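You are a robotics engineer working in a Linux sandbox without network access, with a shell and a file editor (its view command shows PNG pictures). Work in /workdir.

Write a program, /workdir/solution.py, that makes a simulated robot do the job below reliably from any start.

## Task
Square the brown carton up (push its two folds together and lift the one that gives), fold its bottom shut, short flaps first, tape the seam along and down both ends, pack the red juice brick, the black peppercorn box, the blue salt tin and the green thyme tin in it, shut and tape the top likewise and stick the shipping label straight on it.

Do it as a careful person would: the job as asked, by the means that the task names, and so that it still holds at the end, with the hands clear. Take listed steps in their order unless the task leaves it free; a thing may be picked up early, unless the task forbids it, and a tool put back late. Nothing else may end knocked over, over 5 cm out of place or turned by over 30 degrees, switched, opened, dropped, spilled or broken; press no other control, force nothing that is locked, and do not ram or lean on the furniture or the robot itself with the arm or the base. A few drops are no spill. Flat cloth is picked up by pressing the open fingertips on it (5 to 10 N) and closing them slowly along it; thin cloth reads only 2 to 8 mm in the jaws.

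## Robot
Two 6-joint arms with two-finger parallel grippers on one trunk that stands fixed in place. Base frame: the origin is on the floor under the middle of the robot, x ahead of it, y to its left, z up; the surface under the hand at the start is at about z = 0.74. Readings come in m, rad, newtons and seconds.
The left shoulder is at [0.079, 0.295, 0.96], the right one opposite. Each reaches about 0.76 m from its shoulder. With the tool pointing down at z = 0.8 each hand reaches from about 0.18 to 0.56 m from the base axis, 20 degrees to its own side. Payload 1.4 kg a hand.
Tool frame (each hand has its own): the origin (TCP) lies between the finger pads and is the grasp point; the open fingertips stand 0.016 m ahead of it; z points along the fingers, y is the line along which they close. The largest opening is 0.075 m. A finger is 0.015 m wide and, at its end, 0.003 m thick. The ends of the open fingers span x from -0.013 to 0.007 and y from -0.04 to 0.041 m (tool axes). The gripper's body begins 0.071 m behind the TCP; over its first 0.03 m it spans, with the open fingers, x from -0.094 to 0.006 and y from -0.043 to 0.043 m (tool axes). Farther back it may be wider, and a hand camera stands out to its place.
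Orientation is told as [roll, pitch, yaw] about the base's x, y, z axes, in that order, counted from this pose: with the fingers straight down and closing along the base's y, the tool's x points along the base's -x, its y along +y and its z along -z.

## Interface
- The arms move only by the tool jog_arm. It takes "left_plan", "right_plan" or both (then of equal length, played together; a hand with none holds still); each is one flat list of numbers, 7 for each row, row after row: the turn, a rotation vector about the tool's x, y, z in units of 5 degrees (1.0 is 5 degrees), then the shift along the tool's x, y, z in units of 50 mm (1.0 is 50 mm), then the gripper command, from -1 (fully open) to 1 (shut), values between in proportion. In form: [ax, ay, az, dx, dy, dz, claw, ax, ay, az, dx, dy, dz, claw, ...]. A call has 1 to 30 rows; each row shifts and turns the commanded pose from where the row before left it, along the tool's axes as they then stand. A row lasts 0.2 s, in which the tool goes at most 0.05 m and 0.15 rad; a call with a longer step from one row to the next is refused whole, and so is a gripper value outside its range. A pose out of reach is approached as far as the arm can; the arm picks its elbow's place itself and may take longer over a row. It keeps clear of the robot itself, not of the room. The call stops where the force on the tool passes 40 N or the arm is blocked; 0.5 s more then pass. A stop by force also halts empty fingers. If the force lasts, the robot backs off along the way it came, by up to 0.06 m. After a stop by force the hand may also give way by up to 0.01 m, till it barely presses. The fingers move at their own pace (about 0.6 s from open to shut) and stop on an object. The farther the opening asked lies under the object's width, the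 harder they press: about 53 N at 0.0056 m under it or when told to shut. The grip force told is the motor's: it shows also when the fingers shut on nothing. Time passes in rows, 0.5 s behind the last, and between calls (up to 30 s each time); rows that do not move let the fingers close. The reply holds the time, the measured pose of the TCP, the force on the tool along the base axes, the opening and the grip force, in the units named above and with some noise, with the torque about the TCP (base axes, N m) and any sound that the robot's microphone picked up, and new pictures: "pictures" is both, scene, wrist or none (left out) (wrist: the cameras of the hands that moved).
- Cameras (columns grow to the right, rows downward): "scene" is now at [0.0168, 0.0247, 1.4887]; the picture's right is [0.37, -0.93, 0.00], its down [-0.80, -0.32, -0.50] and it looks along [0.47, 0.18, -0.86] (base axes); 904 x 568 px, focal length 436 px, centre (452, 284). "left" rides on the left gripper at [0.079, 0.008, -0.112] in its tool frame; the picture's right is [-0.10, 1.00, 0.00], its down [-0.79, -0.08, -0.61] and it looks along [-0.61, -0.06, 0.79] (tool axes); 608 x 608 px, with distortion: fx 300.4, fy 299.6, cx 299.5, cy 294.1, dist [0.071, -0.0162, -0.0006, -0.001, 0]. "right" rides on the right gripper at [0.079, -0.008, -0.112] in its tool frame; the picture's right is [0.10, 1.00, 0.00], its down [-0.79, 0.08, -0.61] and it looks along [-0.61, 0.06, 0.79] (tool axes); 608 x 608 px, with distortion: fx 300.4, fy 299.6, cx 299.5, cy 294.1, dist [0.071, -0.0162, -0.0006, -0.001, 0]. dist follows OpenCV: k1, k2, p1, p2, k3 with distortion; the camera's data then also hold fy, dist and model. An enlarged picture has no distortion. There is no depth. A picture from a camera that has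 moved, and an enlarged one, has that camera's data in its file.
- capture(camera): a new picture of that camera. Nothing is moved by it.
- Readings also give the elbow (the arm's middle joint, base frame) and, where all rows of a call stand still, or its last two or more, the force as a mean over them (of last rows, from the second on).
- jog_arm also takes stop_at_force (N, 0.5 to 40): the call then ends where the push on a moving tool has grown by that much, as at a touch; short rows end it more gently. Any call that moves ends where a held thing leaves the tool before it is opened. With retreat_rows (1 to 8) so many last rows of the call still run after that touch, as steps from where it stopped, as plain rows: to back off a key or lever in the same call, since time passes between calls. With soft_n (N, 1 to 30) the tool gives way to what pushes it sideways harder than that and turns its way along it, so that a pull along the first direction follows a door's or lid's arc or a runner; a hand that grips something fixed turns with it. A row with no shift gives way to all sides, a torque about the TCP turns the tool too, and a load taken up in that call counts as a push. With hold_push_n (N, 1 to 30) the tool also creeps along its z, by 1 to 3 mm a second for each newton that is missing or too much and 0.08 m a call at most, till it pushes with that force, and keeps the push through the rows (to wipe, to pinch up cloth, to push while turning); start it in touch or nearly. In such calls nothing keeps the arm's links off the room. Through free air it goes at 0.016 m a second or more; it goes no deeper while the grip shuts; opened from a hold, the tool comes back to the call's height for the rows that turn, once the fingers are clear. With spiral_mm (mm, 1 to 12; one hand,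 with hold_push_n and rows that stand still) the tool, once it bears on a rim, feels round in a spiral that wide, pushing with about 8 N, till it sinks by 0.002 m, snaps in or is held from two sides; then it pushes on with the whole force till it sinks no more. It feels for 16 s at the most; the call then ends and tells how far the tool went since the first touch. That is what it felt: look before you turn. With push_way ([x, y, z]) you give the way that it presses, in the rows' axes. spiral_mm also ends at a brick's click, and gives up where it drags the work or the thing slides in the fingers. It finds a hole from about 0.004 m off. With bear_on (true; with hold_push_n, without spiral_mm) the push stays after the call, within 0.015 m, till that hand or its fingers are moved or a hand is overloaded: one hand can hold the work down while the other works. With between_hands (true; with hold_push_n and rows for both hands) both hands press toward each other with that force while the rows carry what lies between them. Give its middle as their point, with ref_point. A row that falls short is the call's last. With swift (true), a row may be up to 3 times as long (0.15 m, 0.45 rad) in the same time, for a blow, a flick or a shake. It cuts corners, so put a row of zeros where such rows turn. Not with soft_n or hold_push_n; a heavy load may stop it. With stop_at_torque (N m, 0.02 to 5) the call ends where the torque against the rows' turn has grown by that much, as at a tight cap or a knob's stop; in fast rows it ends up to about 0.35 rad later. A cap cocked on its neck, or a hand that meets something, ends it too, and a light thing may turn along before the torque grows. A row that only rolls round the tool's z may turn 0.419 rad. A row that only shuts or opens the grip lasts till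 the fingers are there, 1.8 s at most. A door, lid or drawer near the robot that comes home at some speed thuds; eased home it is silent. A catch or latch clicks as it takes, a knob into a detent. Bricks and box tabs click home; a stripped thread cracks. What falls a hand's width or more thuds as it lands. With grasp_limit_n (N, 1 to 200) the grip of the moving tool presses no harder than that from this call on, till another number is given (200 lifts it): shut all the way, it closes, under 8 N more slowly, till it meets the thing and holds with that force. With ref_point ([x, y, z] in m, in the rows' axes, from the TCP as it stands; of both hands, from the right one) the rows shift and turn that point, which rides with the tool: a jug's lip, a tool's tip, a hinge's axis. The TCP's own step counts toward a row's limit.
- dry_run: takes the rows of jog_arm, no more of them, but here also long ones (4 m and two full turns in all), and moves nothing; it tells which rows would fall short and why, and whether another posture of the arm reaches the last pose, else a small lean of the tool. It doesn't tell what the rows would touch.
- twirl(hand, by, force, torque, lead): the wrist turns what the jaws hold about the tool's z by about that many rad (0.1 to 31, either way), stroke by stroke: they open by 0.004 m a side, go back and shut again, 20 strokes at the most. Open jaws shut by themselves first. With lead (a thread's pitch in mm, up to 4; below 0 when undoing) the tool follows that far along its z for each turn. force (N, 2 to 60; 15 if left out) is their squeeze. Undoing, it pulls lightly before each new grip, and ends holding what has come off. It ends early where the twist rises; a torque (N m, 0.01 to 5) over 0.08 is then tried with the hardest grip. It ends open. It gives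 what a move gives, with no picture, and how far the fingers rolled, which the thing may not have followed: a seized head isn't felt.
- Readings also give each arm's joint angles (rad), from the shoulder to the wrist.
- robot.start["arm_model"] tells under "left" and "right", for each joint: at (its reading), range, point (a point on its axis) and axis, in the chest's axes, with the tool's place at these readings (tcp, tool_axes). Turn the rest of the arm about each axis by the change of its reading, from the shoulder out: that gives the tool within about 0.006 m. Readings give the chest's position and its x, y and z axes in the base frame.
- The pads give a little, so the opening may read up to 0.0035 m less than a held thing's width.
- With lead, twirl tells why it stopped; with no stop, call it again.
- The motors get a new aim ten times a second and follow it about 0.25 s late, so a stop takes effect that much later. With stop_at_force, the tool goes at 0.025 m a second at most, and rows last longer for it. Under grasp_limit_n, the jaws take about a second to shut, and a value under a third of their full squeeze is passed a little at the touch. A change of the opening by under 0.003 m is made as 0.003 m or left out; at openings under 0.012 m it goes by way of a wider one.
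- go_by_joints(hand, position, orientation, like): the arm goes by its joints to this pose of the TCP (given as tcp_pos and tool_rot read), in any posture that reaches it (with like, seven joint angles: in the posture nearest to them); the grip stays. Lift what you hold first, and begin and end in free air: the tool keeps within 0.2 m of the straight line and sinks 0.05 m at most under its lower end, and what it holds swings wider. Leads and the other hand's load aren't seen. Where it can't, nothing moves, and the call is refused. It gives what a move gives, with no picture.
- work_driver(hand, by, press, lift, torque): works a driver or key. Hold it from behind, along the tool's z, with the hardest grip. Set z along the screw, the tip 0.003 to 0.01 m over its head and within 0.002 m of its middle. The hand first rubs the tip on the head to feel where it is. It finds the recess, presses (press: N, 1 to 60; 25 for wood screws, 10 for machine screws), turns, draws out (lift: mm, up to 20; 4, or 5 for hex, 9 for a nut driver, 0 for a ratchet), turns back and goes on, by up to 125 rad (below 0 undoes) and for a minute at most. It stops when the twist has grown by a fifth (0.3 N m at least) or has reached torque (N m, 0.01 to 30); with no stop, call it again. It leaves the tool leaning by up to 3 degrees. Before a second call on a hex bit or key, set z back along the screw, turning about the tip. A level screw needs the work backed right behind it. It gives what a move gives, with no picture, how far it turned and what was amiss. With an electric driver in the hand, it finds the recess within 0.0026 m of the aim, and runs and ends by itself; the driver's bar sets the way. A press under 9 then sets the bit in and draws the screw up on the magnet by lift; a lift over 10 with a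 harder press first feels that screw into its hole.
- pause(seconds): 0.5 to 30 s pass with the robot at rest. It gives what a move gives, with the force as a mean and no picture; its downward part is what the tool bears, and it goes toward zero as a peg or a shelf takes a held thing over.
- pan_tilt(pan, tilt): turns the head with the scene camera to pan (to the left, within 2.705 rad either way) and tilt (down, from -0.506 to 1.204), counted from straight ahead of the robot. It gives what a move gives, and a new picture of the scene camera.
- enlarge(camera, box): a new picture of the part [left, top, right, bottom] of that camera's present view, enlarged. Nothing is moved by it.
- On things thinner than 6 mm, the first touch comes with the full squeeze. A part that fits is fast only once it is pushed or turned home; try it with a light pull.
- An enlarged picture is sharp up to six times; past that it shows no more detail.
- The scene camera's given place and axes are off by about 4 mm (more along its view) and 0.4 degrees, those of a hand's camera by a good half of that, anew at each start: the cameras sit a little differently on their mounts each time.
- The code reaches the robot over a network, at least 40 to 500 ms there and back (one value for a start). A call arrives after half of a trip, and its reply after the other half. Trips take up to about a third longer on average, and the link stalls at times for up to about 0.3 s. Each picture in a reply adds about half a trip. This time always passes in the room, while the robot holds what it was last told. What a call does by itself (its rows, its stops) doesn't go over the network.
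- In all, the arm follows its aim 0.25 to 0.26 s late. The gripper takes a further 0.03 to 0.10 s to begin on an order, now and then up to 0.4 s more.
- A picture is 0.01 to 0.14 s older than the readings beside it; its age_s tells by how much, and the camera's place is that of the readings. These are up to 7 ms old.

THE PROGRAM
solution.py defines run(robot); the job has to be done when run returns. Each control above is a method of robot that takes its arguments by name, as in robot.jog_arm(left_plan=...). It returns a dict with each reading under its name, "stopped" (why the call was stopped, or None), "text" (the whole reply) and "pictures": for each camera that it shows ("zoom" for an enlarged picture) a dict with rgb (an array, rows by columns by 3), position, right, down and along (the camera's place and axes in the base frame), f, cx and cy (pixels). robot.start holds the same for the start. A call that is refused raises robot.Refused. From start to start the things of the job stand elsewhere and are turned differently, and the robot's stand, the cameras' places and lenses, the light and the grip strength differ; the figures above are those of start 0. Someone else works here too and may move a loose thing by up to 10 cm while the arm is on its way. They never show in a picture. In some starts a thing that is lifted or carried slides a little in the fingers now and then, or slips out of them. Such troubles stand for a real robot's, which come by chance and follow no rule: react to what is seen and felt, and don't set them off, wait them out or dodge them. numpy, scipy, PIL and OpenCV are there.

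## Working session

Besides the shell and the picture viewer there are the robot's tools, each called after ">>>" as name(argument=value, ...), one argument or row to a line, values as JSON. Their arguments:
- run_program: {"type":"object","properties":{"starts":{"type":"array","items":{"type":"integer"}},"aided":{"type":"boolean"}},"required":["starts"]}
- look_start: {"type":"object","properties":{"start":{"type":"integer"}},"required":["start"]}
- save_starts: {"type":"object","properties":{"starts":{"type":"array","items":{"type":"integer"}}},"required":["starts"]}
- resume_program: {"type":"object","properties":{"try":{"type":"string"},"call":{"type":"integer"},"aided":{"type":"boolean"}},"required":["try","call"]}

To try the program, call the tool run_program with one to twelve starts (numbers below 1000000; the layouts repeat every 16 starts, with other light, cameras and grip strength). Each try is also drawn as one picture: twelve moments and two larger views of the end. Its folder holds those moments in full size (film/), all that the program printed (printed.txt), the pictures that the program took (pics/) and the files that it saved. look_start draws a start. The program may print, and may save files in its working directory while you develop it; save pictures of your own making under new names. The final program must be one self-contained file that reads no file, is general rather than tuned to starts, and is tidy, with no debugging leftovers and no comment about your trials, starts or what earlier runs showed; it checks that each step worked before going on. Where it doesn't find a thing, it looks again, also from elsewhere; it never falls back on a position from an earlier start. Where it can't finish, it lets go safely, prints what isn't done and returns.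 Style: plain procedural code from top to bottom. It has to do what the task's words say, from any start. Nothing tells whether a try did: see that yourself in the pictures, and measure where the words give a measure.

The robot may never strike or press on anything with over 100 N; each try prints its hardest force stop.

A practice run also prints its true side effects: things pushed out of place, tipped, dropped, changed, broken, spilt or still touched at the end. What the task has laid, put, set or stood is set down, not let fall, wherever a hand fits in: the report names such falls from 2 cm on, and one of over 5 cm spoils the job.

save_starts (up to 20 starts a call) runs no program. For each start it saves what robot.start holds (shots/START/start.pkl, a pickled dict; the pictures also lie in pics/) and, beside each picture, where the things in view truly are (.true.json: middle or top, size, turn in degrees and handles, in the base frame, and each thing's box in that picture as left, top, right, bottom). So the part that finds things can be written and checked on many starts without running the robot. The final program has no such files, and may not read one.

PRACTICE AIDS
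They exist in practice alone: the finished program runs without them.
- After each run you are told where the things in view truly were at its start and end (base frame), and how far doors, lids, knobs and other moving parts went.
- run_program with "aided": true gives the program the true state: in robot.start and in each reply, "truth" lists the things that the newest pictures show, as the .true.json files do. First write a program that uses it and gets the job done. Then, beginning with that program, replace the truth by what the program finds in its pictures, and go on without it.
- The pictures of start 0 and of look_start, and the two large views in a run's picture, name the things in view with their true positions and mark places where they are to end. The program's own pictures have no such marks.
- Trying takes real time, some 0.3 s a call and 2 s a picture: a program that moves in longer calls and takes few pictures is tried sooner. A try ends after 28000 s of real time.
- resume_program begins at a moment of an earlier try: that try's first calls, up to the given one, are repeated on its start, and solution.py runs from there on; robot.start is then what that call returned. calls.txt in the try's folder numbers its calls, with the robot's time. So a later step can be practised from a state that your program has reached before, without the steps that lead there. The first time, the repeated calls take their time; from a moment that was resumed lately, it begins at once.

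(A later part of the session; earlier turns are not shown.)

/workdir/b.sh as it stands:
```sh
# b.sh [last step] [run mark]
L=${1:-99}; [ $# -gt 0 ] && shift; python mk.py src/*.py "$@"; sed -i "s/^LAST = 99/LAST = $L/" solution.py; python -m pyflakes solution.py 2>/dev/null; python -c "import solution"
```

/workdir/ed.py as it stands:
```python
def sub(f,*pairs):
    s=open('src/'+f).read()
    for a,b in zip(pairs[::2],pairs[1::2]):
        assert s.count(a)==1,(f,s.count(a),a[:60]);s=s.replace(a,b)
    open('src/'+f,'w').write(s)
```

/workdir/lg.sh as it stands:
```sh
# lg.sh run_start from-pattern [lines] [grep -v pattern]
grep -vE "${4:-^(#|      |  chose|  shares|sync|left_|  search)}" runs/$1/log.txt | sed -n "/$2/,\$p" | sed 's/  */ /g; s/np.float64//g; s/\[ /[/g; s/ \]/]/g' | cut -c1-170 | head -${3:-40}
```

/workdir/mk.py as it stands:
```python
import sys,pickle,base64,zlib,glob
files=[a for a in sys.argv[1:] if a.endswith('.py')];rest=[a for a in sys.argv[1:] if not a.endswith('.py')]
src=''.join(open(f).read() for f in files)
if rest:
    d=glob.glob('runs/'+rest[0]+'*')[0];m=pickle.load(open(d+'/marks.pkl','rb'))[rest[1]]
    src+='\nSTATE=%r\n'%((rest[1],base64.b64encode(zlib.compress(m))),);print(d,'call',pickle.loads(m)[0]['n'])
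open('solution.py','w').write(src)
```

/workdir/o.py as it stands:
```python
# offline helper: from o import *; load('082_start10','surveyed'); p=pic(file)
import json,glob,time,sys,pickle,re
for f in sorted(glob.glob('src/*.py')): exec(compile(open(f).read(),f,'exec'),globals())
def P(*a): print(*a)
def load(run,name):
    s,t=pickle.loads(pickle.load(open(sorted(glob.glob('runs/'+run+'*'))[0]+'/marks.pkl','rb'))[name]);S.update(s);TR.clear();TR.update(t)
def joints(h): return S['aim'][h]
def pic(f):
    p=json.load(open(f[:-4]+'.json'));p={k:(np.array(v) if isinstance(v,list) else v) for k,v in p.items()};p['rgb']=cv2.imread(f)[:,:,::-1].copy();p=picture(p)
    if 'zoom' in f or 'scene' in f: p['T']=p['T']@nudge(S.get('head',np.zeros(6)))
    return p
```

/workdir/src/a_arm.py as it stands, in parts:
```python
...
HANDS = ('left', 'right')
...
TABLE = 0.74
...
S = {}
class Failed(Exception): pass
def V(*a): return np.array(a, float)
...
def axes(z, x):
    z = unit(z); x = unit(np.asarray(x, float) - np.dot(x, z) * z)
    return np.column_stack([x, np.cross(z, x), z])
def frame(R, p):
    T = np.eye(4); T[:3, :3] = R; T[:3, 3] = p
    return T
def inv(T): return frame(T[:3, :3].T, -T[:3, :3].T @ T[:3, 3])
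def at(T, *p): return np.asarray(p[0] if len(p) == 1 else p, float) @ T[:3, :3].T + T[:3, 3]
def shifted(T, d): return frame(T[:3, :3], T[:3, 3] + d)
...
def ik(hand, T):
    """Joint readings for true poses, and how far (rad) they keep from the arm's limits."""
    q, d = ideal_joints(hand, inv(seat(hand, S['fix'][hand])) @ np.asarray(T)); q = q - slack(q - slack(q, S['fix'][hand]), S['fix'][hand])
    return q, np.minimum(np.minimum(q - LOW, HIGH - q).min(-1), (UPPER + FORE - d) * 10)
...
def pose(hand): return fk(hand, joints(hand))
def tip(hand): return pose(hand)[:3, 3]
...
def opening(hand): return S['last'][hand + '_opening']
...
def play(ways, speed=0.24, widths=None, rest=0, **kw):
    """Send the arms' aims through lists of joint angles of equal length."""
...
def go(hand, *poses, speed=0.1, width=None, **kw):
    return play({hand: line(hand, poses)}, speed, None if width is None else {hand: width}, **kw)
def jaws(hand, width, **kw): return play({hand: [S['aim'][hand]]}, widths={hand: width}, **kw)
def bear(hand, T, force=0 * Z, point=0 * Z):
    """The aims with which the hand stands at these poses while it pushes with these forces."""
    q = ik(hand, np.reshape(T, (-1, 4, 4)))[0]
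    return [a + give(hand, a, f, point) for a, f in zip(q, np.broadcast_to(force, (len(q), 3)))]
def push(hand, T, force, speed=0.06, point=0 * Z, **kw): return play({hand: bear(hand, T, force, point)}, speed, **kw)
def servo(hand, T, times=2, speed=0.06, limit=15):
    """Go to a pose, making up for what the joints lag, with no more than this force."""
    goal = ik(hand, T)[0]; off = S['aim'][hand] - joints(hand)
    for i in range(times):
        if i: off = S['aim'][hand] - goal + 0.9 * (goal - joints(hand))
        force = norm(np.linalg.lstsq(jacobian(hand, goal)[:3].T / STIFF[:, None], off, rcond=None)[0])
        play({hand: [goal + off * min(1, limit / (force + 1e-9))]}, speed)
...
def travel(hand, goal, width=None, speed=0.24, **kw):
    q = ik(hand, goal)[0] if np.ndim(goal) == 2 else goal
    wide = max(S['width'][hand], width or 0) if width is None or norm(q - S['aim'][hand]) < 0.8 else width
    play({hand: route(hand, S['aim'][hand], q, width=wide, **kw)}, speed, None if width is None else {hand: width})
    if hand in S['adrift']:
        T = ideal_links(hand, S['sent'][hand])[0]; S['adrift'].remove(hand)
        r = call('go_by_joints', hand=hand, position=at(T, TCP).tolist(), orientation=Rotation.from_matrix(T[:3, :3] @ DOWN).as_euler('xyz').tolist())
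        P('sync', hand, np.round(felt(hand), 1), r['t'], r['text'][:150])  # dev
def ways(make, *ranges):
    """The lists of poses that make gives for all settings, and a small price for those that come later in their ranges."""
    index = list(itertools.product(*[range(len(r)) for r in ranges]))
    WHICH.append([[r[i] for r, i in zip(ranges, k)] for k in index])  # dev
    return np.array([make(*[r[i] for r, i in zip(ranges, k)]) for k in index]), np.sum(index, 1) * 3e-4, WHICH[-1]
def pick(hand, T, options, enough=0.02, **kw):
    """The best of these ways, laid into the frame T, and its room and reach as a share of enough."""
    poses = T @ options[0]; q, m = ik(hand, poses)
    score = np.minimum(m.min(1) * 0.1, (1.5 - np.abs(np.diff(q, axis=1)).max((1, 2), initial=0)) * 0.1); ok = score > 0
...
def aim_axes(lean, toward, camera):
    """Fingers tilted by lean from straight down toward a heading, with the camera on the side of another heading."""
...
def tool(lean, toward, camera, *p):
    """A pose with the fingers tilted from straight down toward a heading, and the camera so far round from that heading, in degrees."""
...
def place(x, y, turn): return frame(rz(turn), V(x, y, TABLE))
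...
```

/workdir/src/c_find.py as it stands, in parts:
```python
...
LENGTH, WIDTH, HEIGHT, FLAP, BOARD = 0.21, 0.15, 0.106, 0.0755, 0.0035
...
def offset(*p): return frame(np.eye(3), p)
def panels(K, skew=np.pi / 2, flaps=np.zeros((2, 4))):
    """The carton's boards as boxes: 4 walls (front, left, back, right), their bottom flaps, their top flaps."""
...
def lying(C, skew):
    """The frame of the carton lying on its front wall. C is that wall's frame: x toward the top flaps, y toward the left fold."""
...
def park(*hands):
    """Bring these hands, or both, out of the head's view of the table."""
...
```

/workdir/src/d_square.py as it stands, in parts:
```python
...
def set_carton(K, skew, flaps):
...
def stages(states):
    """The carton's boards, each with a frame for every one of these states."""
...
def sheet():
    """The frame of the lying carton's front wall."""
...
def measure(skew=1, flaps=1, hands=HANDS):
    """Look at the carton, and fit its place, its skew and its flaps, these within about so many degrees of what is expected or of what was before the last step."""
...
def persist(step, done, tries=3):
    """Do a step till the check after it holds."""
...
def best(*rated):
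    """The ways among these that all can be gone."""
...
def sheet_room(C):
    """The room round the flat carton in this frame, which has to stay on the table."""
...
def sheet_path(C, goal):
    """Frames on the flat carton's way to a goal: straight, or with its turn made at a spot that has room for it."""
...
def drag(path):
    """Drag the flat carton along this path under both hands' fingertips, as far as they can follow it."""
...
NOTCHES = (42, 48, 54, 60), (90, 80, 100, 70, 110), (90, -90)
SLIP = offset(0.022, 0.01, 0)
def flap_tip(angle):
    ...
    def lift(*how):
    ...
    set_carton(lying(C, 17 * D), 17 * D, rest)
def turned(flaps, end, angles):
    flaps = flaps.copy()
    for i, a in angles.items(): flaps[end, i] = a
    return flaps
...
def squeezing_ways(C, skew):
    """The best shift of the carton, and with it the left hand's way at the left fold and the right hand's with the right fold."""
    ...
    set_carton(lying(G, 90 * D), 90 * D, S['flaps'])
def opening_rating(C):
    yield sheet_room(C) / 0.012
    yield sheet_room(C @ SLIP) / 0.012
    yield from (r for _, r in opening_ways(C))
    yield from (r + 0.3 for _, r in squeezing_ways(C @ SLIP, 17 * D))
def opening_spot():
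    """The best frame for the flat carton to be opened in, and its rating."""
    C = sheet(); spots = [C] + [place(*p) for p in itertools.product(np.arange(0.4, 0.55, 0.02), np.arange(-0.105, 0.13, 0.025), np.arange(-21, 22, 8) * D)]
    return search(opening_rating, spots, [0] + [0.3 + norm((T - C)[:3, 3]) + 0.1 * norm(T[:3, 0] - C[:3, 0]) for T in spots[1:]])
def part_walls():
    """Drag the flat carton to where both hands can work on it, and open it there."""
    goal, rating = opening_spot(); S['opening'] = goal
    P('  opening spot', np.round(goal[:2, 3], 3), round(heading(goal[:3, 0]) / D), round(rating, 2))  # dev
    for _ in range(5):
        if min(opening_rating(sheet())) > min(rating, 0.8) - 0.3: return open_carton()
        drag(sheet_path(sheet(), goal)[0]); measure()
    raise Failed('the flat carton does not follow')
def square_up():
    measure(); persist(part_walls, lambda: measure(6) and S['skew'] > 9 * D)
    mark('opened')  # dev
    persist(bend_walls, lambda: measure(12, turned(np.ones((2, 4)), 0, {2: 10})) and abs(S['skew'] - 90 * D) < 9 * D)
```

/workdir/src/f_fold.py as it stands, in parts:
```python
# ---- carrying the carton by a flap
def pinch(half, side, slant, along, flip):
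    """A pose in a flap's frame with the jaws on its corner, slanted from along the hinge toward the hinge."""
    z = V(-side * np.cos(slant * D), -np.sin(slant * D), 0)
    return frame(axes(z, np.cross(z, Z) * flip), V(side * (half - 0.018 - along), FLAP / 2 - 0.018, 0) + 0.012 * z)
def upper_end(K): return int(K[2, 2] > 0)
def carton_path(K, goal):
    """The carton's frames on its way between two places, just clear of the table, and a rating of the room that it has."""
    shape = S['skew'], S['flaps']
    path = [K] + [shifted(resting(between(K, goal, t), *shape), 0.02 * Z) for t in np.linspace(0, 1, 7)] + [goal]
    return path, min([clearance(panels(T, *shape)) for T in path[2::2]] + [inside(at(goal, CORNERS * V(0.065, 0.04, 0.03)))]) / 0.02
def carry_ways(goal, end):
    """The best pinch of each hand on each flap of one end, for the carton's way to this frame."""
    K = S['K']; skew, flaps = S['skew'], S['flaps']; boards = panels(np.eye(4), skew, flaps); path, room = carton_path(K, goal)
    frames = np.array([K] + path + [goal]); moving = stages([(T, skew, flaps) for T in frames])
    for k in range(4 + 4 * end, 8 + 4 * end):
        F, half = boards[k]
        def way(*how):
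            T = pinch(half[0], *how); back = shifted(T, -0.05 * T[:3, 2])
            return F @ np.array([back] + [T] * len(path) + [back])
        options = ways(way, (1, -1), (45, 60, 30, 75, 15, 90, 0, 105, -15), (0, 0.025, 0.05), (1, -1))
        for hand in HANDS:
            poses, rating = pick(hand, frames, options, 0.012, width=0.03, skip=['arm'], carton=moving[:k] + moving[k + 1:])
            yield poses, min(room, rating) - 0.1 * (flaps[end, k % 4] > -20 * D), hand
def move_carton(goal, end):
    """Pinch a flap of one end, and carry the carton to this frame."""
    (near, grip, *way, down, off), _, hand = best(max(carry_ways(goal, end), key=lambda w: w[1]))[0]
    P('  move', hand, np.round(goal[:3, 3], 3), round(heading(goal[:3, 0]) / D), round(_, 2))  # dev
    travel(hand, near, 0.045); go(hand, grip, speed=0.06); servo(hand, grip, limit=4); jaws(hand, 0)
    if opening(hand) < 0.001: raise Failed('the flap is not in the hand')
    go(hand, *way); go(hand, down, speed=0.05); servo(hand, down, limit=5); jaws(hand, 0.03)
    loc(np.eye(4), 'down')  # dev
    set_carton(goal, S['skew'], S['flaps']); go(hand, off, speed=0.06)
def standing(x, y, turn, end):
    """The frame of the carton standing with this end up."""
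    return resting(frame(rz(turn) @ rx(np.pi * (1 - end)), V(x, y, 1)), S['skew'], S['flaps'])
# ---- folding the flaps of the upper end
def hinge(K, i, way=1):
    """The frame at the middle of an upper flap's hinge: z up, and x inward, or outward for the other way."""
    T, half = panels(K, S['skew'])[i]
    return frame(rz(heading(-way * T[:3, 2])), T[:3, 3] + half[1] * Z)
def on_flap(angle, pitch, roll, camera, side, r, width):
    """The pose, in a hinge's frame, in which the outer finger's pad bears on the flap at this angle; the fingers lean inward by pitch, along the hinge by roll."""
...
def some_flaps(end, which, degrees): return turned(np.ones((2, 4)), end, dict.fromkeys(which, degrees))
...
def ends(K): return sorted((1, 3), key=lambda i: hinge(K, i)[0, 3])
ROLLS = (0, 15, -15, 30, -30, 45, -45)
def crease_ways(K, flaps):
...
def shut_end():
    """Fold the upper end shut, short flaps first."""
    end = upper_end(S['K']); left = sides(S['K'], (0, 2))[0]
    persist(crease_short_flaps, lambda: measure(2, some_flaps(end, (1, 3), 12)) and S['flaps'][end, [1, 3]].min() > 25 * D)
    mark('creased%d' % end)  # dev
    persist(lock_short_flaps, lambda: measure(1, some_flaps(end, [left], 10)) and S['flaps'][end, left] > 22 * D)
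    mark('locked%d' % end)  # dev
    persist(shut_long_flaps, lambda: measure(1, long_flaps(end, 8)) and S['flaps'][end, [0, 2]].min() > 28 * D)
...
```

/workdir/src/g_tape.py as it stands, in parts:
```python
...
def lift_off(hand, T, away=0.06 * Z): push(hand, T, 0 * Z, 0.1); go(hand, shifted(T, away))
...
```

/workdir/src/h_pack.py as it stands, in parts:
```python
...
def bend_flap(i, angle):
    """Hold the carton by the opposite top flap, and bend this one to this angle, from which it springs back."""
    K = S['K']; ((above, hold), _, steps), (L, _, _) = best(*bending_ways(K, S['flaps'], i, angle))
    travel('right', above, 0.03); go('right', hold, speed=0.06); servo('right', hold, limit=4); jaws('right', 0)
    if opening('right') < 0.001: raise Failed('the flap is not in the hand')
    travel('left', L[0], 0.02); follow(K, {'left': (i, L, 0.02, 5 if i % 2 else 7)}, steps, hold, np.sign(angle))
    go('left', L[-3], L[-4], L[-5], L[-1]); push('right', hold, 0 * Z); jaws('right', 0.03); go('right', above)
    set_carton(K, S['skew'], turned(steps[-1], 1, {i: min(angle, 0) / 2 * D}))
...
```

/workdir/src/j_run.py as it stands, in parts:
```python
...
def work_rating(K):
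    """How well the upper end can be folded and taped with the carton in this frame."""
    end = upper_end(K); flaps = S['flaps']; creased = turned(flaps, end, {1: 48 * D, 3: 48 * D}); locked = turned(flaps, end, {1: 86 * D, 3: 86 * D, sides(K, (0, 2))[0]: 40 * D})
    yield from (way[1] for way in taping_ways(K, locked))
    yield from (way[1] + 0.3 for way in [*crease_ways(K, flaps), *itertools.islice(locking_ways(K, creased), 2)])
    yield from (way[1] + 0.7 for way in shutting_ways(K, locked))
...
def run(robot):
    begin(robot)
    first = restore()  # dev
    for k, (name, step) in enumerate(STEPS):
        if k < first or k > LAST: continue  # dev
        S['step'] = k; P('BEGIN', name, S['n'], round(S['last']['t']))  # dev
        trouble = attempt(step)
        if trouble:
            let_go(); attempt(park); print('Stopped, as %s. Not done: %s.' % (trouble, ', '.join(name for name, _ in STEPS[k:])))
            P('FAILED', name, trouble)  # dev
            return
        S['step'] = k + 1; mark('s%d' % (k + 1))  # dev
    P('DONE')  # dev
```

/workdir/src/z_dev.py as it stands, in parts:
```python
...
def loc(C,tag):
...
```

```bash
cd /workdir; for s in 17 19 23; do echo == $s; sed -n '/STEP bend_walls/,/BEGIN folding/p' runs/087_start$s/log.txt | grep -E 'lw:|measured' | sed 's/.*lw:\([0-9]*\).*/\1/; s/.*skew \([0-9.]*\).*/M\1/' | tr '\n' ' '; done; echo; sed -n '/BEGIN folding/,$p' runs/087_start17/log.txt | grep -v '^#' | sed 's/  */ /g; s/np.float64//g' | head -12
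```

```text
== 17
17 18 41 52 53 55 60 72 #290 t=462.4 l p=[0.4489 0.0391 0.743 ] F=[-0.8 -6.5 -0.4] o=0.0000 | r p=[ 0.4595 -0.1359  0.8873] F=[-0.6  3.  -3.2] o=0.0324 stopped in row 1 (right hand): the held thing left the tool; the commanded pose is now the measured one !! stopped in row 1 (right hand): the held thing left the tool; the commanded pose is now the measured one 108 114 130 135 135 134 120 107 M87.4 82 M82.1 == 19
16 M16.2 14 13 32 48 50 51 53 57 61 69 #238 t=381.1 l p=[ 0.4426 -0.003   0.7431] F=[ 1.3 -6.9 -1.2] o=0.0000 | r p=[ 0.4688 -0.1554  0.8834] F=[-1.   2.9 -3.2] o=0.0321 stopped in row 2 (right hand): the held thing left the tool; the commanded pose is now the measured one !! stopped in row 2 (right hand): the held thing left the tool; the commanded pose is now the measured one 114 129 135 135 133 120 107 M87.2 81 M81.4 == 23
20 M20.9 17 18 41 49 50 51 54 55 57 60 #234 t=378.3 l p=[ 0.4152 -0.0203  0.7482] F=[-1.9 -7.3 -0.6] o=0.0000 | r p=[ 0.4057 -0.1923  0.8863] F=[ 0.7  5.3 -4.3] o=0.0324 stopped in row 1 (right hand): the held thing left the tool; the commanded pose is now the measured one !! stopped in row 1 (right hand): the held thing left the tool; the commanded pose is now the measured one 109 113 126 134 135 130 117 104 M85.2 80 M80.2 
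BEGIN folding the bottom 321 505
STEP crease_short_flaps 321 505
 chose right [(0, 0), -45, (-0.012465731465700954), 90] 0.008 {}
 chose left [(50, 50), -15, (-0.012465731465700954), 90] 0.008 {}
 T fold ([0.364, -0.112, 0.869], -15.0, 90) bbf:-34 lbf:8 lw:80 rbf:10 rw:80
 l [ 0.108 -0.011 -0.115] [-4.4 -1.5 1.7] r [-0.103 0.014 -0.108] [ 1.3 -0.4 -0.1]
 T fold ([0.358, -0.144, 0.869], 6.0, 90) bbf:-34 lbf:6 lw:59 rbf:18 rw:59
 l [ 0.09 -0.016 -0.111] [-4.6 -0.5 1. ] r [-0.085 0.02 -0.105] [ 3.7 -1.9 0.1]
 T fold ([0.317, -0.158, 0.869], 27.0, 90) bbf:-34 lw:64 rbf:7 rw:64
 l [ 0.068 -0.013 -0.105] [-2.4 -0.6 1.3] r [-0.035 0.016 -0.078] [ 1.3 -1.1 -0.3]
 T fold ([0.298, -0.157, 0.869], 25.0, 90) bbf:-34 lw:68 rbf:7 rw:68
 l [ 0.062 -0.011 -0.082] [-2.6 -0.9 1.7] r [-0.023 0.012 -0.064] [-0.1 -0.2 1.1]
```

```bash
cd /workdir; grep -n "def crease_ways" -A16 job1.py | cut -c1-220; ls runs/087_start17/film
```

```text
159:def crease_ways(K, flaps):
160-    end = upper_end(K); near, far = ends(K); side = (2 * end - 1) * 0.09 * (np.pi / 2 - S['skew'])
161-    steps = [turned(flaps, end, {i: flaps[end, i] + t * (85 * D - flaps[end, i]) for i in (near, far)}) for t in np.linspace(0, 1, 6)]
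162-    R, rating = sweep('right', K, far, steps, 0.03, 0.058, [(p, q) for p in (15, 0, -15, -30) for q in (15, 0)], ROLLS, [side]); yield R, rating, steps
163-    L, rating = sweep('left', K, near, steps, 0.03, 0.058, [(p, p) for p in (40, 50, 30)], ROLLS, [side], R[-3:-1]); yield L, rating, steps
164-def crease_short_flaps():
165-    """Push both short flaps in at once, which also holds the carton square."""
166-    K = S['K']; end = upper_end(K); near, far = ends(K); (R, _, steps), (L, _, _) = crease_ways(K, S['flaps'])
167-    travel('right', R[0], 0.03); travel('left', L[0], 0.03)
168-    follow(K, {'left': (near, L, 0.03, 5), 'right': (far, R, 0.03, 5)}, steps)
169-    play({'left': bear('left', L[[-3, -4, -1]]), 'right': bear('right', R[[-3, -4, -1]])}, 0.08)
170-    set_carton(K, 87 * D, turned(steps[-1], end, {near: 48 * D, far: 48 * D}))
171-def locking_ways(K, flaps):
172-    end = upper_end(K); near, far = ends(K); long = sides(K, (0, 2))[0]; a, b = flaps[end, [near, far]] / D
173-    steps = states(flaps, end, (near, far), (a, b), (65, b + 3), (80, b + 10), (92, 68), (92, 82), (92, 92))
174-    way = np.sign(hinge(K, far)[:3, 1] @ hinge(K, long)[:3, 0])
175-    R, rating = sweep('right', K, far, steps, 0.075, 0.067, [(p, 0) for p in (0, -15)], -way * V(20, 25, 15, 10), [way * 0.025], away=0.1 * Z); yield R, rating, steps
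00_0s.png
01_19s.png
02_42s.png
03_99s.png
04_124s.png
05_201s.png
06_264s.png
07_328s.png
08_371s.png
09_436s.png
10_506s.png
11_584s.png
```

```bash
cd /workdir
cat > t8.py <<'E'
from o import *
load('087_start17','s4'); S['quiet']=True; end=0
def folding_ways(K, flaps, i, hand, top=55):
    end = upper_end(K); angles = np.r_[np.linspace(flaps[end, i], top * D, 5), np.linspace(top, 88, 4)[1:] * D]
    def way(roll, side, camera, last):
        T = [on_flap(a, p, roll, camera, side, 0.058, w) for a, p, w in zip(angles, np.r_[-angles[:5] / D, np.linspace(-top, last, 4)[1:]], [0] * 5 + [0.035] * 3)]
        return [T[0] @ offset(0, 0, -0.04)] + T + [shifted(T[-1], V(-0.03, 0, 0.09))]
    moving = stages([(K, S['skew'], turned(flaps, end, {i: a})) for a in [angles[0], *angles, angles[-1]]])
    o=ways(way, (0,15,-15,30,-30,45,-45,60,-60), (0, 0.02, -0.02, 0.04, -0.04), (90, -90), (-15, 0,-30))
    return pick(hand, hinge(K, i), o, 0.008, width=0.035, touch=['carton'], tips=12, skip=['arm'], carton=moving)
for top in (55,45):
 for x,y in ((0.415,-0.045),(0.40,0.0),(0.45,0)):
  print(top,x,y)
  for psi in (60,75,90,105,120,140,162):
    K=standing(x,y,psi*D,end)
    print('  ',psi,[[round(float(folding_ways(K,S['flaps'],i,h,top)[1]),1) for h in HANDS] for i in (1,3)])
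E
time python t8.py
```

```text
55 0.415 -0.045
   60 [[1.0, -130.1], [1.0, -130.6]]
   75 [[1.0, -1.2], [0.2, -3.0]]
   90 [[0.5, 0.5], [0.2, -0.2]]
   105 [[-1.4, 0.8], [-1.2, 0.2]]
   120 [[-129.7, 1.0], [-129.5, 1.0]]
   140 [[-137.0, 1.0], [-139.5, 1.0]]
   162 [[-131.0, 0.5], [-132.7, 1.0]]
55 0.4 0.0
   60 [[1.0, -134.7], [1.0, -133.3]]
   75 [[1.0, -126.6], [1.0, -126.7]]
   90 [[0.5, 0.5], [0.8, -1.3]]
   105 [[0.4, 0.5], [0.2, 0.2]]
   120 [[-127.1, 1.0], [-2.2, 1.0]]
   140 [[-133.8, 1.0], [-133.9, 1.0]]
   162 [[-130.0, 1.0], [-130.0, 1.0]]
55 0.45 0
   60 [[1.0, -136.8], [1.0, -135.1]]
   75 [[1.0, -127.6], [1.0, -126.3]]
   90 [[0.5, 0.4], [0.2, -1.3]]
   105 [[-1.1, 0.5], [-1.3, 0.2]]
   120 [[-125.8, 0.5], [-125.3, 1.0]]
   140 [[-136.9, 1.0], [-136.2, 1.0]]
   162 [[-133.8, 0.5], [-136.1, 0.2]]
45 0.415 -0.045
   60 [[1.0, -130.1], [1.0, -128.3]]
   75 [[1.0, -0.6], [0.9, -0.2]]
   90 [[1.0, 1.0], [0.3, 0.9]]
   105 [[0.4, 0.8], [-0.2, 1.0]]
   120 [[-126.9, 1.0], [-129.5, 1.0]]
   140 [[-135.8, 1.0], [-139.5, 1.0]]
   162 [[-128.0, 1.0], [-132.7, 1.0]]
45 0.4 0.0
   60 [[1.0, -134.7], [1.0, -131.0]]
   75 [[1.0, -126.6], [1.0, -2.3]]
   90 [[0.9, 0.4], [0.8, -0.2]]
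   105 [[1.0, 1.0], [0.2, 0.9]]
   120 [[-2.3, 1.0], [-2.3, 1.0]]
   140 [[-131.9, 1.0], [-133.9, 1.0]]
   162 [[-127.7, 1.0], [-130.0, 1.0]]
45 0.45 0
   60 [[1.0, -136.8], [1.0, -131.5]]
   75 [[1.0, -127.6], [1.0, -1.9]]
   90 [[1.0, 0.4], [0.9, -0.2]]
   105 [[1.0, 1.0], [-0.2, 0.9]]
   120 [[-1.8, 1.0], [-125.3, 1.0]]
   140 [[-133.0, 1.0], [-136.2, 1.0]]
   162 [[-130.9, 1.0], [-136.1, 0.9]]
real	0m19.610s
user	0m19.526s
sys	0m0.212s
```

```bash
cd /workdir; cp -r src old/src_087; python - <<'E'
s=open('src/d_square.py').read()
a=s.index('SLIP = offset'); b=s.index('def turned(')
new='''def pinch(half, side, slant, along, flip):
    """A pose in a flap's frame with the jaws near its corner, slanted from along the hinge toward the hinge."""
    z = V(-side * np.cos(slant * D), -np.sin(slant * D), 0)
    return frame(axes(z, np.cross(z, Z) * flip), V(side * (half - 0.018 - along), FLAP / 2 - 0.018, 0) + 0.012 * z)
def grab_flap(hand):
    jaws(hand, 0)
    if not 0.001 < opening(hand) < 0.006: raise Failed('the flap is not in the hand')
def raised(C, skew, angle):
    """The lying carton's state with these degrees of skew, and the back bottom flap raised by so many."""
    return lying(C, skew * D), skew * D, turned(S['flaps'], 0, {2: -angle * D})
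def flap_edge(angle): return V(0.003 - HEIGHT / 2 - FLAP * np.cos(angle * D), -0.13, 0.006 + FLAP * np.sin(angle * D))
def from_below(R, p): return frame(R, p + np.sign(R[2, 1]) * R[:, 1] * 0.015)
LIFT = (2, 42), (2, 58), (2, 74), (2, 88), (15, 88), (30, 88), (45, 88), (58, 88), (70, 88), (50, 88), (32, 88), (30, 65), (30, 48)
def opening_ways(C):
    """The right hand's way under the back flap and up with it, and the left hand's onto the back wall and onto the front flap."""
    flaps = [panels(*raised(np.eye(4), *state))[6][0] for state in LIFT]
    def way(flip, toward, slant, lean):
        R = aim_axes(lean * D, toward * D, (toward + 90 * flip) * D); grip = pinch(0, -1, slant, -0.038, flip) @ offset(0, 0, -0.009)
        return [from_below(R, p) for p in (V(-0.145, -0.13, 0.04), V(-0.145, -0.13, 0), flap_edge(42))] + [F @ grip for F in flaps] + [flaps[-1] @ grip @ offset(0, 0, -0.045)]
    W, rating = pick('right', C, ways(way, (1, -1), (0, 12, 24, -12), (90, 102, 114, 126), (48, 54, 42)), 0.012, width=0.03, touch=['table'], skip=['arm', 'carton']); Q = ik('right', W)[0]
    yield W, rating
    presses = ways(lambda lean, toward, camera: [tool(lean, toward, camera, -0.015, -0.085, z) for z in (0.05, 0.011)], (12, 20), (-60, -30, -90), (180, 135, -135, 90, -90))
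    yield pick('left', C, presses, 0.015, width=0.04, touch=['table'], skip=['carton'], other=Q[:4])
    pins = ways(lambda lean, toward, camera: [tool(lean, toward, camera, -0.073, -0.073, 0.004) @ offset(0, 0, -back) for back in (0.09, 0, 0, 0, 0, 0.09)], (42, 48, 35), (0, -12, -24, -36), (90, -90, 180))
    yield pick('left', C, pins, 0.008, width=0, touch=['table', 'carton'], other=Q[6:12], carton=stages([raised(C, skew, 88) for skew in (2, 2, 20, 45, 70, 32)]))
def open_carton():
    """Raise the back flap and pinch it; pin the front flap under it, and lift the back wall, so that the walls part."""
    C = sheet(); A = C[:3, :3]; ((above, low, _, *lift, off), _), ((up, down), _), ((near, pin, *_), _) = best(*opening_ways(C))
    travel('left', up, 0.04); servo('left', shifted(down, 0.012 * Z)); push('left', down, -14 * Z); anchor = tip('left')
    def moved(T): return shifted(T, (tip('left') - anchor) * V(1, 1, 0))
    def spot(*p): return moved(from_below(low[:3, :3], at(C, *p)))
    if S['flaps'][0, 2] > -12 * D:
        travel('right', above, 0.03); servo('right', shifted(low, 0.015 * Z)); go('right', shifted(low, -0.004 * Z), speed=0.05)
        go('right', spot(-0.135, -0.13, -0.001), spot(-0.118, -0.13, -0.001), speed=0.025); push('right', pose('right'), 3 * A[:, 0])
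        error = (at(inv(C), tip('right') - spot(flap_edge(0))[:3, 3] + C[:3, 3]) + V(0.003, 0, 0.003)) * V(1, 0, 1)
        loc(C, 'edge'); P('  error', np.round(error, 4))  # dev
        for angle in (8, 18, 30, 42, 24):
            servo('right', spot(flap_edge(angle) + error), limit=9)
            loc(C, 'flap')  # dev
        set_carton(*raised(C, 2, 18))
    else: travel('right', lift[0] @ offset(0, 0, -0.045), 0.05); error = 0 * Z
    S['flaps'][0, 2] = 0; lift = [moved(shifted(T, A @ error * V(1, 1, 0))) for T in lift]; pin = moved(pin); servo('right', lift[0], limit=6); grab_flap('right')
    loc(C, 'pinched')  # dev
    set_carton(*raised(C, 2, 42)); lift_off('left', moved(down)); travel('left', shifted(near, 0.1 * C[:3, 1] + 0.05 * Z), 0, skip=['carton'])
    for T in lift[1:4]:
        push('right', T, -6 * Z, point=at(inv(T), at(C, 0.02, -0.13, 0)))
        loc(C, 'turn')  # dev
    set_carton(*raised(C, 2, 88)); travel('left', near); go('left', shifted(pin, 0.012 * Z)); servo('left', shifted(pin, 0.008 * Z), limit=5); push('left', pin, -16 * Z)
    loc(C, 'pinned')  # dev
    set_carton(*raised(C, 2, 45))
    for T, (skew, _), force in zip(lift[4:11], LIFT[4:11], (4, 5, 5, 5, 5, 1, 0)):
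        push('right', T, force * A @ V(0, np.sin(skew * D), np.cos(skew * D)))
        loc(C, 'lift')  # dev
    set_carton(*raised(C, 30, 45)); push('left', pin, 0 * Z); go('left', shifted(pin, 0.01 * Z), near); park('left')
    go('right', *lift[11:]); jaws('right', 0.03); go('right', lift[-1] @ offset(0, 0, -0.045))
    loc(C, 'open')  # dev
'''
s=s[:a]+new+s[b:]
a=s.index('def opening_rating'); b=s.index('def opening_spot')
s=s[:a]+'''def opening_rating(C):
    yield sheet_room(C) / 0.012
    yield from (r for _, r in opening_ways(C))
    yield from (r + 0.3 for _, r in squeezing_ways(C, 30 * D))
'''+s[b:]
a=s.index('    for _ in range(5):\n        if min(opening_rating'); b=s.index('def square_up')
s=s[:a]+'''    for drags in range(4):
        if min(opening_rating(sheet())) > min(rating, 0.8) - 0.3 - 0.2 * drags: break
        drag(sheet_path(sheet(), goal)[0]); measure()
    open_carton()
'''+s[b:]
s=s.replace("lambda: measure(6) and S['skew'] > 9 * D)","lambda: measure(8) and S['skew'] > 12 * D)")
open('src/d_square.py','w').write(s)
s=open('src/f_fold.py').read()
a=s.index('def pinch('); b=s.index('def upper_end')
s=s[:a]+s[b:]
s=s.replace("""jaws(hand, 0)
    if opening(hand) < 0.001: raise Failed('the flap is not in the hand')""","grab_flap(hand)")
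a=s.index('def crease_ways'); b=s.index('def locking_ways')
s=s[:a]+'''def crease_way(hand, K, flaps, i):
    """The best way for this hand to pinch an upper flap and turn it halfway in, and then to press it on down with one finger."""
    end = upper_end(K); angles = np.r_[np.linspace(flaps[end, i] / D, 54, 5), 66, 78, 88]
    def way(roll, side, camera, last):
        T = [on_flap(a * D, p, roll, camera, side, 0.056, 0.035 * (a > 55)) for a, p in zip(angles, np.r_[-angles[:5], np.linspace(-54, last, 4)[1:]])]
        return [T[0] @ offset(0, 0, -0.045)] + T + [shifted(T[-1], V(-0.03, 0, 0.09))]
    moving = stages([(K, S['skew'], turned(flaps, end, {i: a * D})) for a in [angles[0], *angles, 45]])
    return *pick(hand, hinge(K, i), ways(way, ROLLS + (60, -60), (0, 0.02, -0.02, 0.04, -0.04), (90, -90), (-15, 0, -30)), 0.008, width=0.035, touch=['carton'], tips=12, skip=['arm'], carton=moving), hand
def crease_flap(i):
    """Fold an upper flap in with one hand, which presses the carton on the table meanwhile, and let it spring back."""
    K = S['K']; H = hinge(K, i); (near, grip, *way, away), _, hand = best(max((crease_way(hand, K, S['flaps'], i) for hand in HANDS), key=lambda w: w[1]))[0]
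    travel(hand, near, 0.045); go(hand, grip, speed=0.06); servo(hand, grip, limit=4); grab_flap(hand)
    for T in way[:4]:
        push(hand, T, -7 * Z, point=at(inv(T), at(H, 0.04, 0, 0)))
        loc(K, 'turn')  # dev
    for T in way[4:]:
        push(hand, T, -5 * Z, widths={hand: 0.035})
        loc(K, 'press')  # dev
    play({hand: bear(hand, way[:3:-1])}, 0.08); go(hand, away)
    set_carton(K, S['skew'], turned(S['flaps'], upper_end(K), {i: 43 * D}))
def crease(i):
    end = upper_end(S['K'])
    persist(lambda: crease_flap(i), lambda: measure(4, some_flaps(end, [i], 12)) and S['flaps'][end, i] > 28 * D)
'''+s[b:]
s=s.replace("""    persist(crease_short_flaps, lambda: measure(2, some_flaps(end, (1, 3), 12)) and S['flaps'][end, [1, 3]].min() > 25 * D)
""","""    for i in ends(S['K']): crease(i)
""")
open('src/f_fold.py','w').write(s)
from ed import sub
sub('j_run.py',"[*crease_ways(K, flaps), *itertools","[*[crease_way('right', K, flaps, i) for i in (1, 3)], *itertools",
"""            P('FAILED', name, trouble)  # dev
            return
""","""            P('FAILED', name, trouble); robot.pan_tilt(pan=2.6, tilt=-0.5)  # dev
            return
""","    P('DONE')  # dev","    P('DONE'); robot.pan_tilt(pan=2.6, tilt=-0.5)  # dev")
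sub('h_pack.py',"""servo('right', hold, limit=4); jaws('right', 0)
    if opening('right') < 0.001: raise Failed('the flap is not in the hand')""","servo('right', hold, limit=4); grab_flap('right')")
E
cat > t7.py <<'E'
from o import *
import sys,time
load('087_start22','s2'); C=sheet()
for W,r in opening_ways(place(0.48,-0.0,0)): print(r)
W=next(opening_ways(place(0.48,-0.0,0)))[0]
for T in W[:6]: print(np.round(T[:3,3]-V(0.48,0,TABLE),3),np.round(T[:3,2],2),np.round(T[:3,0],2))
S['quiet']=True
for n in list(S['things']):
    if n not in ('table','plate','mast'): del S['things'][n]
S['things']['carton']=[]
for psi in (-30,-15,0,15,30):
  print(psi)
  for y in (0.1,0.05,0,-0.05,-0.1):
    print('  ',y,' | '.join(' '.join('%4.1f'%max(r,-9) for _,r in opening_ways(place(x,y,psi*D))) for x in (0.39,0.42,0.45,0.48,0.51,0.54)))
E
time python t7.py
```

```text
  chose right [-1, -12, 102, 48] 0.0007 {'gun': ((0.001), 1)}
0.06233965719062622
  chose left [12, -30, -90] 0.0088 {'arm': ((0.009), 1)}
0.5888721631277614
  chose left [42, -24, 90] 0.0034 {'carton': ((0.003), 3), 'gun': ((0.006), 1)}
0.4201246430224645
  chose right [-1, -12, 102, 48] 0.0007 {'gun': ((0.001), 1)}
[-0.135 -0.132  0.051] [ 0.73 -0.15 -0.67] [-0.21 -0.98 -0.  ]
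[-0.135 -0.132  0.011] [ 0.73 -0.15 -0.67] [-0.21 -0.98 -0.  ]
[-0.096 -0.132  0.068] [ 0.73 -0.15 -0.67] [-0.21 -0.98 -0.  ]
[-0.094 -0.129  0.047] [ 0.73  0.21 -0.65] [ 0.15 -0.98 -0.14]
[-0.082 -0.129  0.057] [ 0.52  0.21 -0.83] [ 0.11 -0.98 -0.18]
[-0.068 -0.129  0.063] [ 0.27  0.21 -0.94] [ 0.06 -0.98 -0.2 ]
-30
   0.1 -3.6 -0.1 -1.8 | -2.3  0.2 -0.6 | -1.8  1.0  0.4 |  0.6  1.0  0.4 |  1.0  1.0  0.4 |  1.0  0.6  0.4
   0.05 -3.6  0.7 -1.8 | -2.3  1.0 -0.6 | -1.8  1.0  0.4 |  0.7  1.0  0.4 |  1.0  0.5  0.4 |  1.0  0.5  0.4
   0 -3.6  1.0 -1.6 | -2.3  0.8 -0.6 | -1.8  1.0  0.4 |  0.7  1.0  0.4 |  1.0  0.6  0.4 |  1.0 -0.5  0.4
   -0.05 -3.6  0.8 -1.4 | -2.3  0.2 -0.6 | -1.8  1.0  0.4 |  0.7  0.1  0.4 |  1.0 -0.3  0.4 |  1.0 -1.3  0.4
   -0.1 -3.6  0.4 -1.3 | -2.3  0.2 -0.6 | -1.8 -0.1  0.4 |  0.7 -1.0  0.4 |  1.0 -1.4  0.4 |  1.0 -9.0  0.4
-15
   0.1 -3.7  1.0 -2.0 | -2.3  1.0 -0.6 | -0.8  1.0  0.4 |  1.0  1.0  0.4 |  1.0  1.0  0.4 |  1.0  1.0  0.4
   0.05 -3.7  1.0 -2.0 | -2.3  1.0 -0.6 | -0.8  1.0  0.4 |  1.0  1.0  0.4 |  1.0  1.0  0.4 |  1.0  0.6  0.4
   0 -3.7  1.0 -2.0 | -2.3  1.0 -0.3 | -0.8  1.0  0.4 |  1.0  1.0  0.4 |  1.0  0.6  0.4 |  1.0 -0.6  0.4
   -0.05 -3.7  1.0 -2.0 | -2.3  1.0 -0.1 | -0.8  0.5  0.4 |  1.0  0.0  0.4 |  1.0 -0.6  0.4 |  1.0 -0.8  0.4
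   -0.1 -3.6  0.4 -2.0 | -2.3  0.2 -0.0 | -0.8 -1.0  0.4 |  1.0 -1.0  0.4 |  1.0 -9.0  0.4 |  1.0 -9.0  0.4
0
   0.1 -3.6  1.0 -1.3 | -1.2  1.0  0.4 |  1.0  1.0  0.4 |  1.0  1.0  0.4 |  1.0  1.0  0.4 |  0.2  0.9  0.4
   0.05 -3.6  1.0 -1.3 | -1.2  1.0  0.4 |  1.0  1.0  0.4 |  1.0  1.0  0.4 |  1.0  0.9  0.4 |  1.0  0.2  0.4
   0 -3.6  1.0 -1.3 | -1.2  1.0  0.4 |  1.0  1.0  0.4 |  1.0  0.4  0.4 |  1.0 -0.3  0.4 |  1.0 -0.3  0.4
   -0.05 -3.6  1.0 -1.3 | -1.2  0.8  0.4 |  1.0  0.2  0.4 |  1.0 -1.0  0.4 |  1.0 -0.6  0.4 |  1.0 -9.0  0.4
   -0.1 -3.6  0.2 -1.3 | -1.2 -1.0  0.4 |  1.0 -1.0  0.4 |  1.0 -9.0  0.4 |  1.0 -9.0  0.4 |  1.0 -9.0  0.4
15
   0.1 -0.4  1.0 -0.0 |  1.0  1.0  0.4 |  1.0  1.0  0.4 |  1.0  1.0  0.4 |  1.0  1.0  0.4 |  0.2  1.0  0.4
   0.05 -0.2  1.0 -0.0 |  1.0  1.0  0.4 |  1.0  1.0  0.4 |  1.0  1.0  0.4 |  1.0  1.0  0.4 |  1.0  0.2  0.4
   0 -0.8  1.0 -0.0 |  1.0  1.0  0.4 |  1.0  1.0  0.4 |  1.0  0.9  0.4 |  1.0  0.3  0.4 |  1.0 -9.0  0.4
   -0.05 -0.8  1.0 -0.0 |  1.0  1.0  0.4 |  1.0  1.0  0.4 |  1.0  0.2  0.4 |  1.0 -9.0  0.4 |  1.0 -9.0  0.4
   -0.1 -0.4  1.0 -0.0 |  1.0  0.9  0.4 |  1.0 -9.0  0.4 |  1.0 -9.0  0.3 |  1.0 -9.0 -0.6 |  0.8 -9.0 -0.6
30
   0.1  1.0  1.0  0.4 |  1.0  1.0  0.4 |  1.0  1.0  0.4 | -9.0  1.0  0.4 | -9.0  1.0  0.4 | -9.0  0.9  0.3
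   0.05  1.0  1.0  0.4 |  1.0  1.0  0.4 |  1.0  1.0  0.4 |  0.1  1.0  0.4 | -9.0  0.9  0.3 | -9.0  0.6 -0.6
   0  1.0  1.0  0.4 |  1.0  1.0  0.4 |  1.0  1.0  0.4 |  0.6  1.0  0.4 | -9.0  0.5  0.4 | -9.0 -9.0 -0.6
   -0.05  1.0  1.0  0.4 |  1.0  1.0  0.3 |  1.0  1.0 -0.1 |  1.0 -9.0 -0.6 |  0.6 -9.0 -0.6 | -9.0 -9.0 -2.7
   -0.1  1.0  1.0 -0.6 |  1.0  0.2 -0.7 |  1.0 -9.0 -1.1 |  1.0 -9.0 -1.4 |  0.9 -9.0 -9.0 |  0.4 -9.0 -9.0
real	0m10.303s
user	0m9.696s
sys	0m0.788s
```

```bash
cd /workdir; python - <<'E'
from ed import sub
sub('d_square.py',
"ways(lambda lean, toward, camera: [tool(lean, toward, camera, -0.015, -0.085, z) for z in (0.05, 0.011)], (12, 20), (-60, -30, -90), (180, 135, -135, 90, -90))",
"ways(lambda lean, toward, camera, y: [tool(lean, toward, camera, -0.015, y, z) for z in (0.05, 0.011)], (12, 20, 26), (-60, -30, -90), (180, 135, -135, 90, -90), (-0.085, -0.07, -0.055))",
"-0.073, -0.073, 0.004","-0.073, -0.079, 0.004",
"np.arange(-0.105, 0.13, 0.025), np.arange(-21, 22, 8) * D)","np.arange(-0.105, 0.13, 0.025), np.arange(-21, 36, 8) * D)")
E
python t7.py | tail -18 | head -12; sh b.sh 4
```

```text
0
   0.1 -3.6  1.0 -1.0 | -1.2  1.0  0.1 |  1.0  1.0  0.1 |  1.0  1.0  0.1 |  1.0  1.0  0.1 |  0.2  1.0  0.1
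   0.05 -3.6  1.0 -1.0 | -1.2  1.0  0.1 |  1.0  1.0  0.1 |  1.0  1.0  0.1 |  1.0  1.0  0.1 |  1.0  1.0  0.1
   0 -3.6  1.0 -1.0 | -1.2  1.0  0.3 |  1.0  1.0  0.1 |  1.0  1.0  0.1 |  1.0  1.0  0.1 |  1.0  1.0  0.3
   -0.05 -3.6  1.0 -1.0 | -1.2  1.0  0.3 |  1.0  1.0  0.3 |  1.0  1.0  0.1 |  1.0  0.5  0.1 |  1.0  1.0  0.3
   -0.1 -3.6  1.0 -1.0 | -1.2  1.0  0.3 |  1.0  0.6  0.3 |  1.0 -0.4  0.3 |  1.0  1.0  0.3 |  1.0 -9.0  0.3
15
   0.1 -0.4  1.0  0.3 |  1.0  1.0  0.3 |  1.0  1.0  0.3 |  1.0  1.0  0.3 |  1.0  1.0  0.3 |  0.2  1.0  0.3
   0.05 -0.2  1.0  0.3 |  1.0  1.0  0.3 |  1.0  1.0  0.3 |  1.0  1.0  0.3 |  1.0  1.0  0.3 |  1.0  1.0  0.3
   0 -0.8  1.0  0.3 |  1.0  1.0  0.3 |  1.0  1.0  0.3 |  1.0  1.0  0.3 |  1.0  1.0  0.3 |  1.0  1.0  0.3
   -0.05 -0.8  1.0  0.3 |  1.0  1.0  0.3 |  1.0  1.0  0.3 |  1.0  1.0  0.3 |  1.0  1.0  0.3 |  1.0  0.6  0.3
   -0.1 -0.4  1.0  0.3 |  1.0  1.0  0.3 |  1.0  1.0  0.3 |  1.0  1.0  0.3 |  1.0  0.2 -0.1 |  0.8 -9.0 -0.3
```

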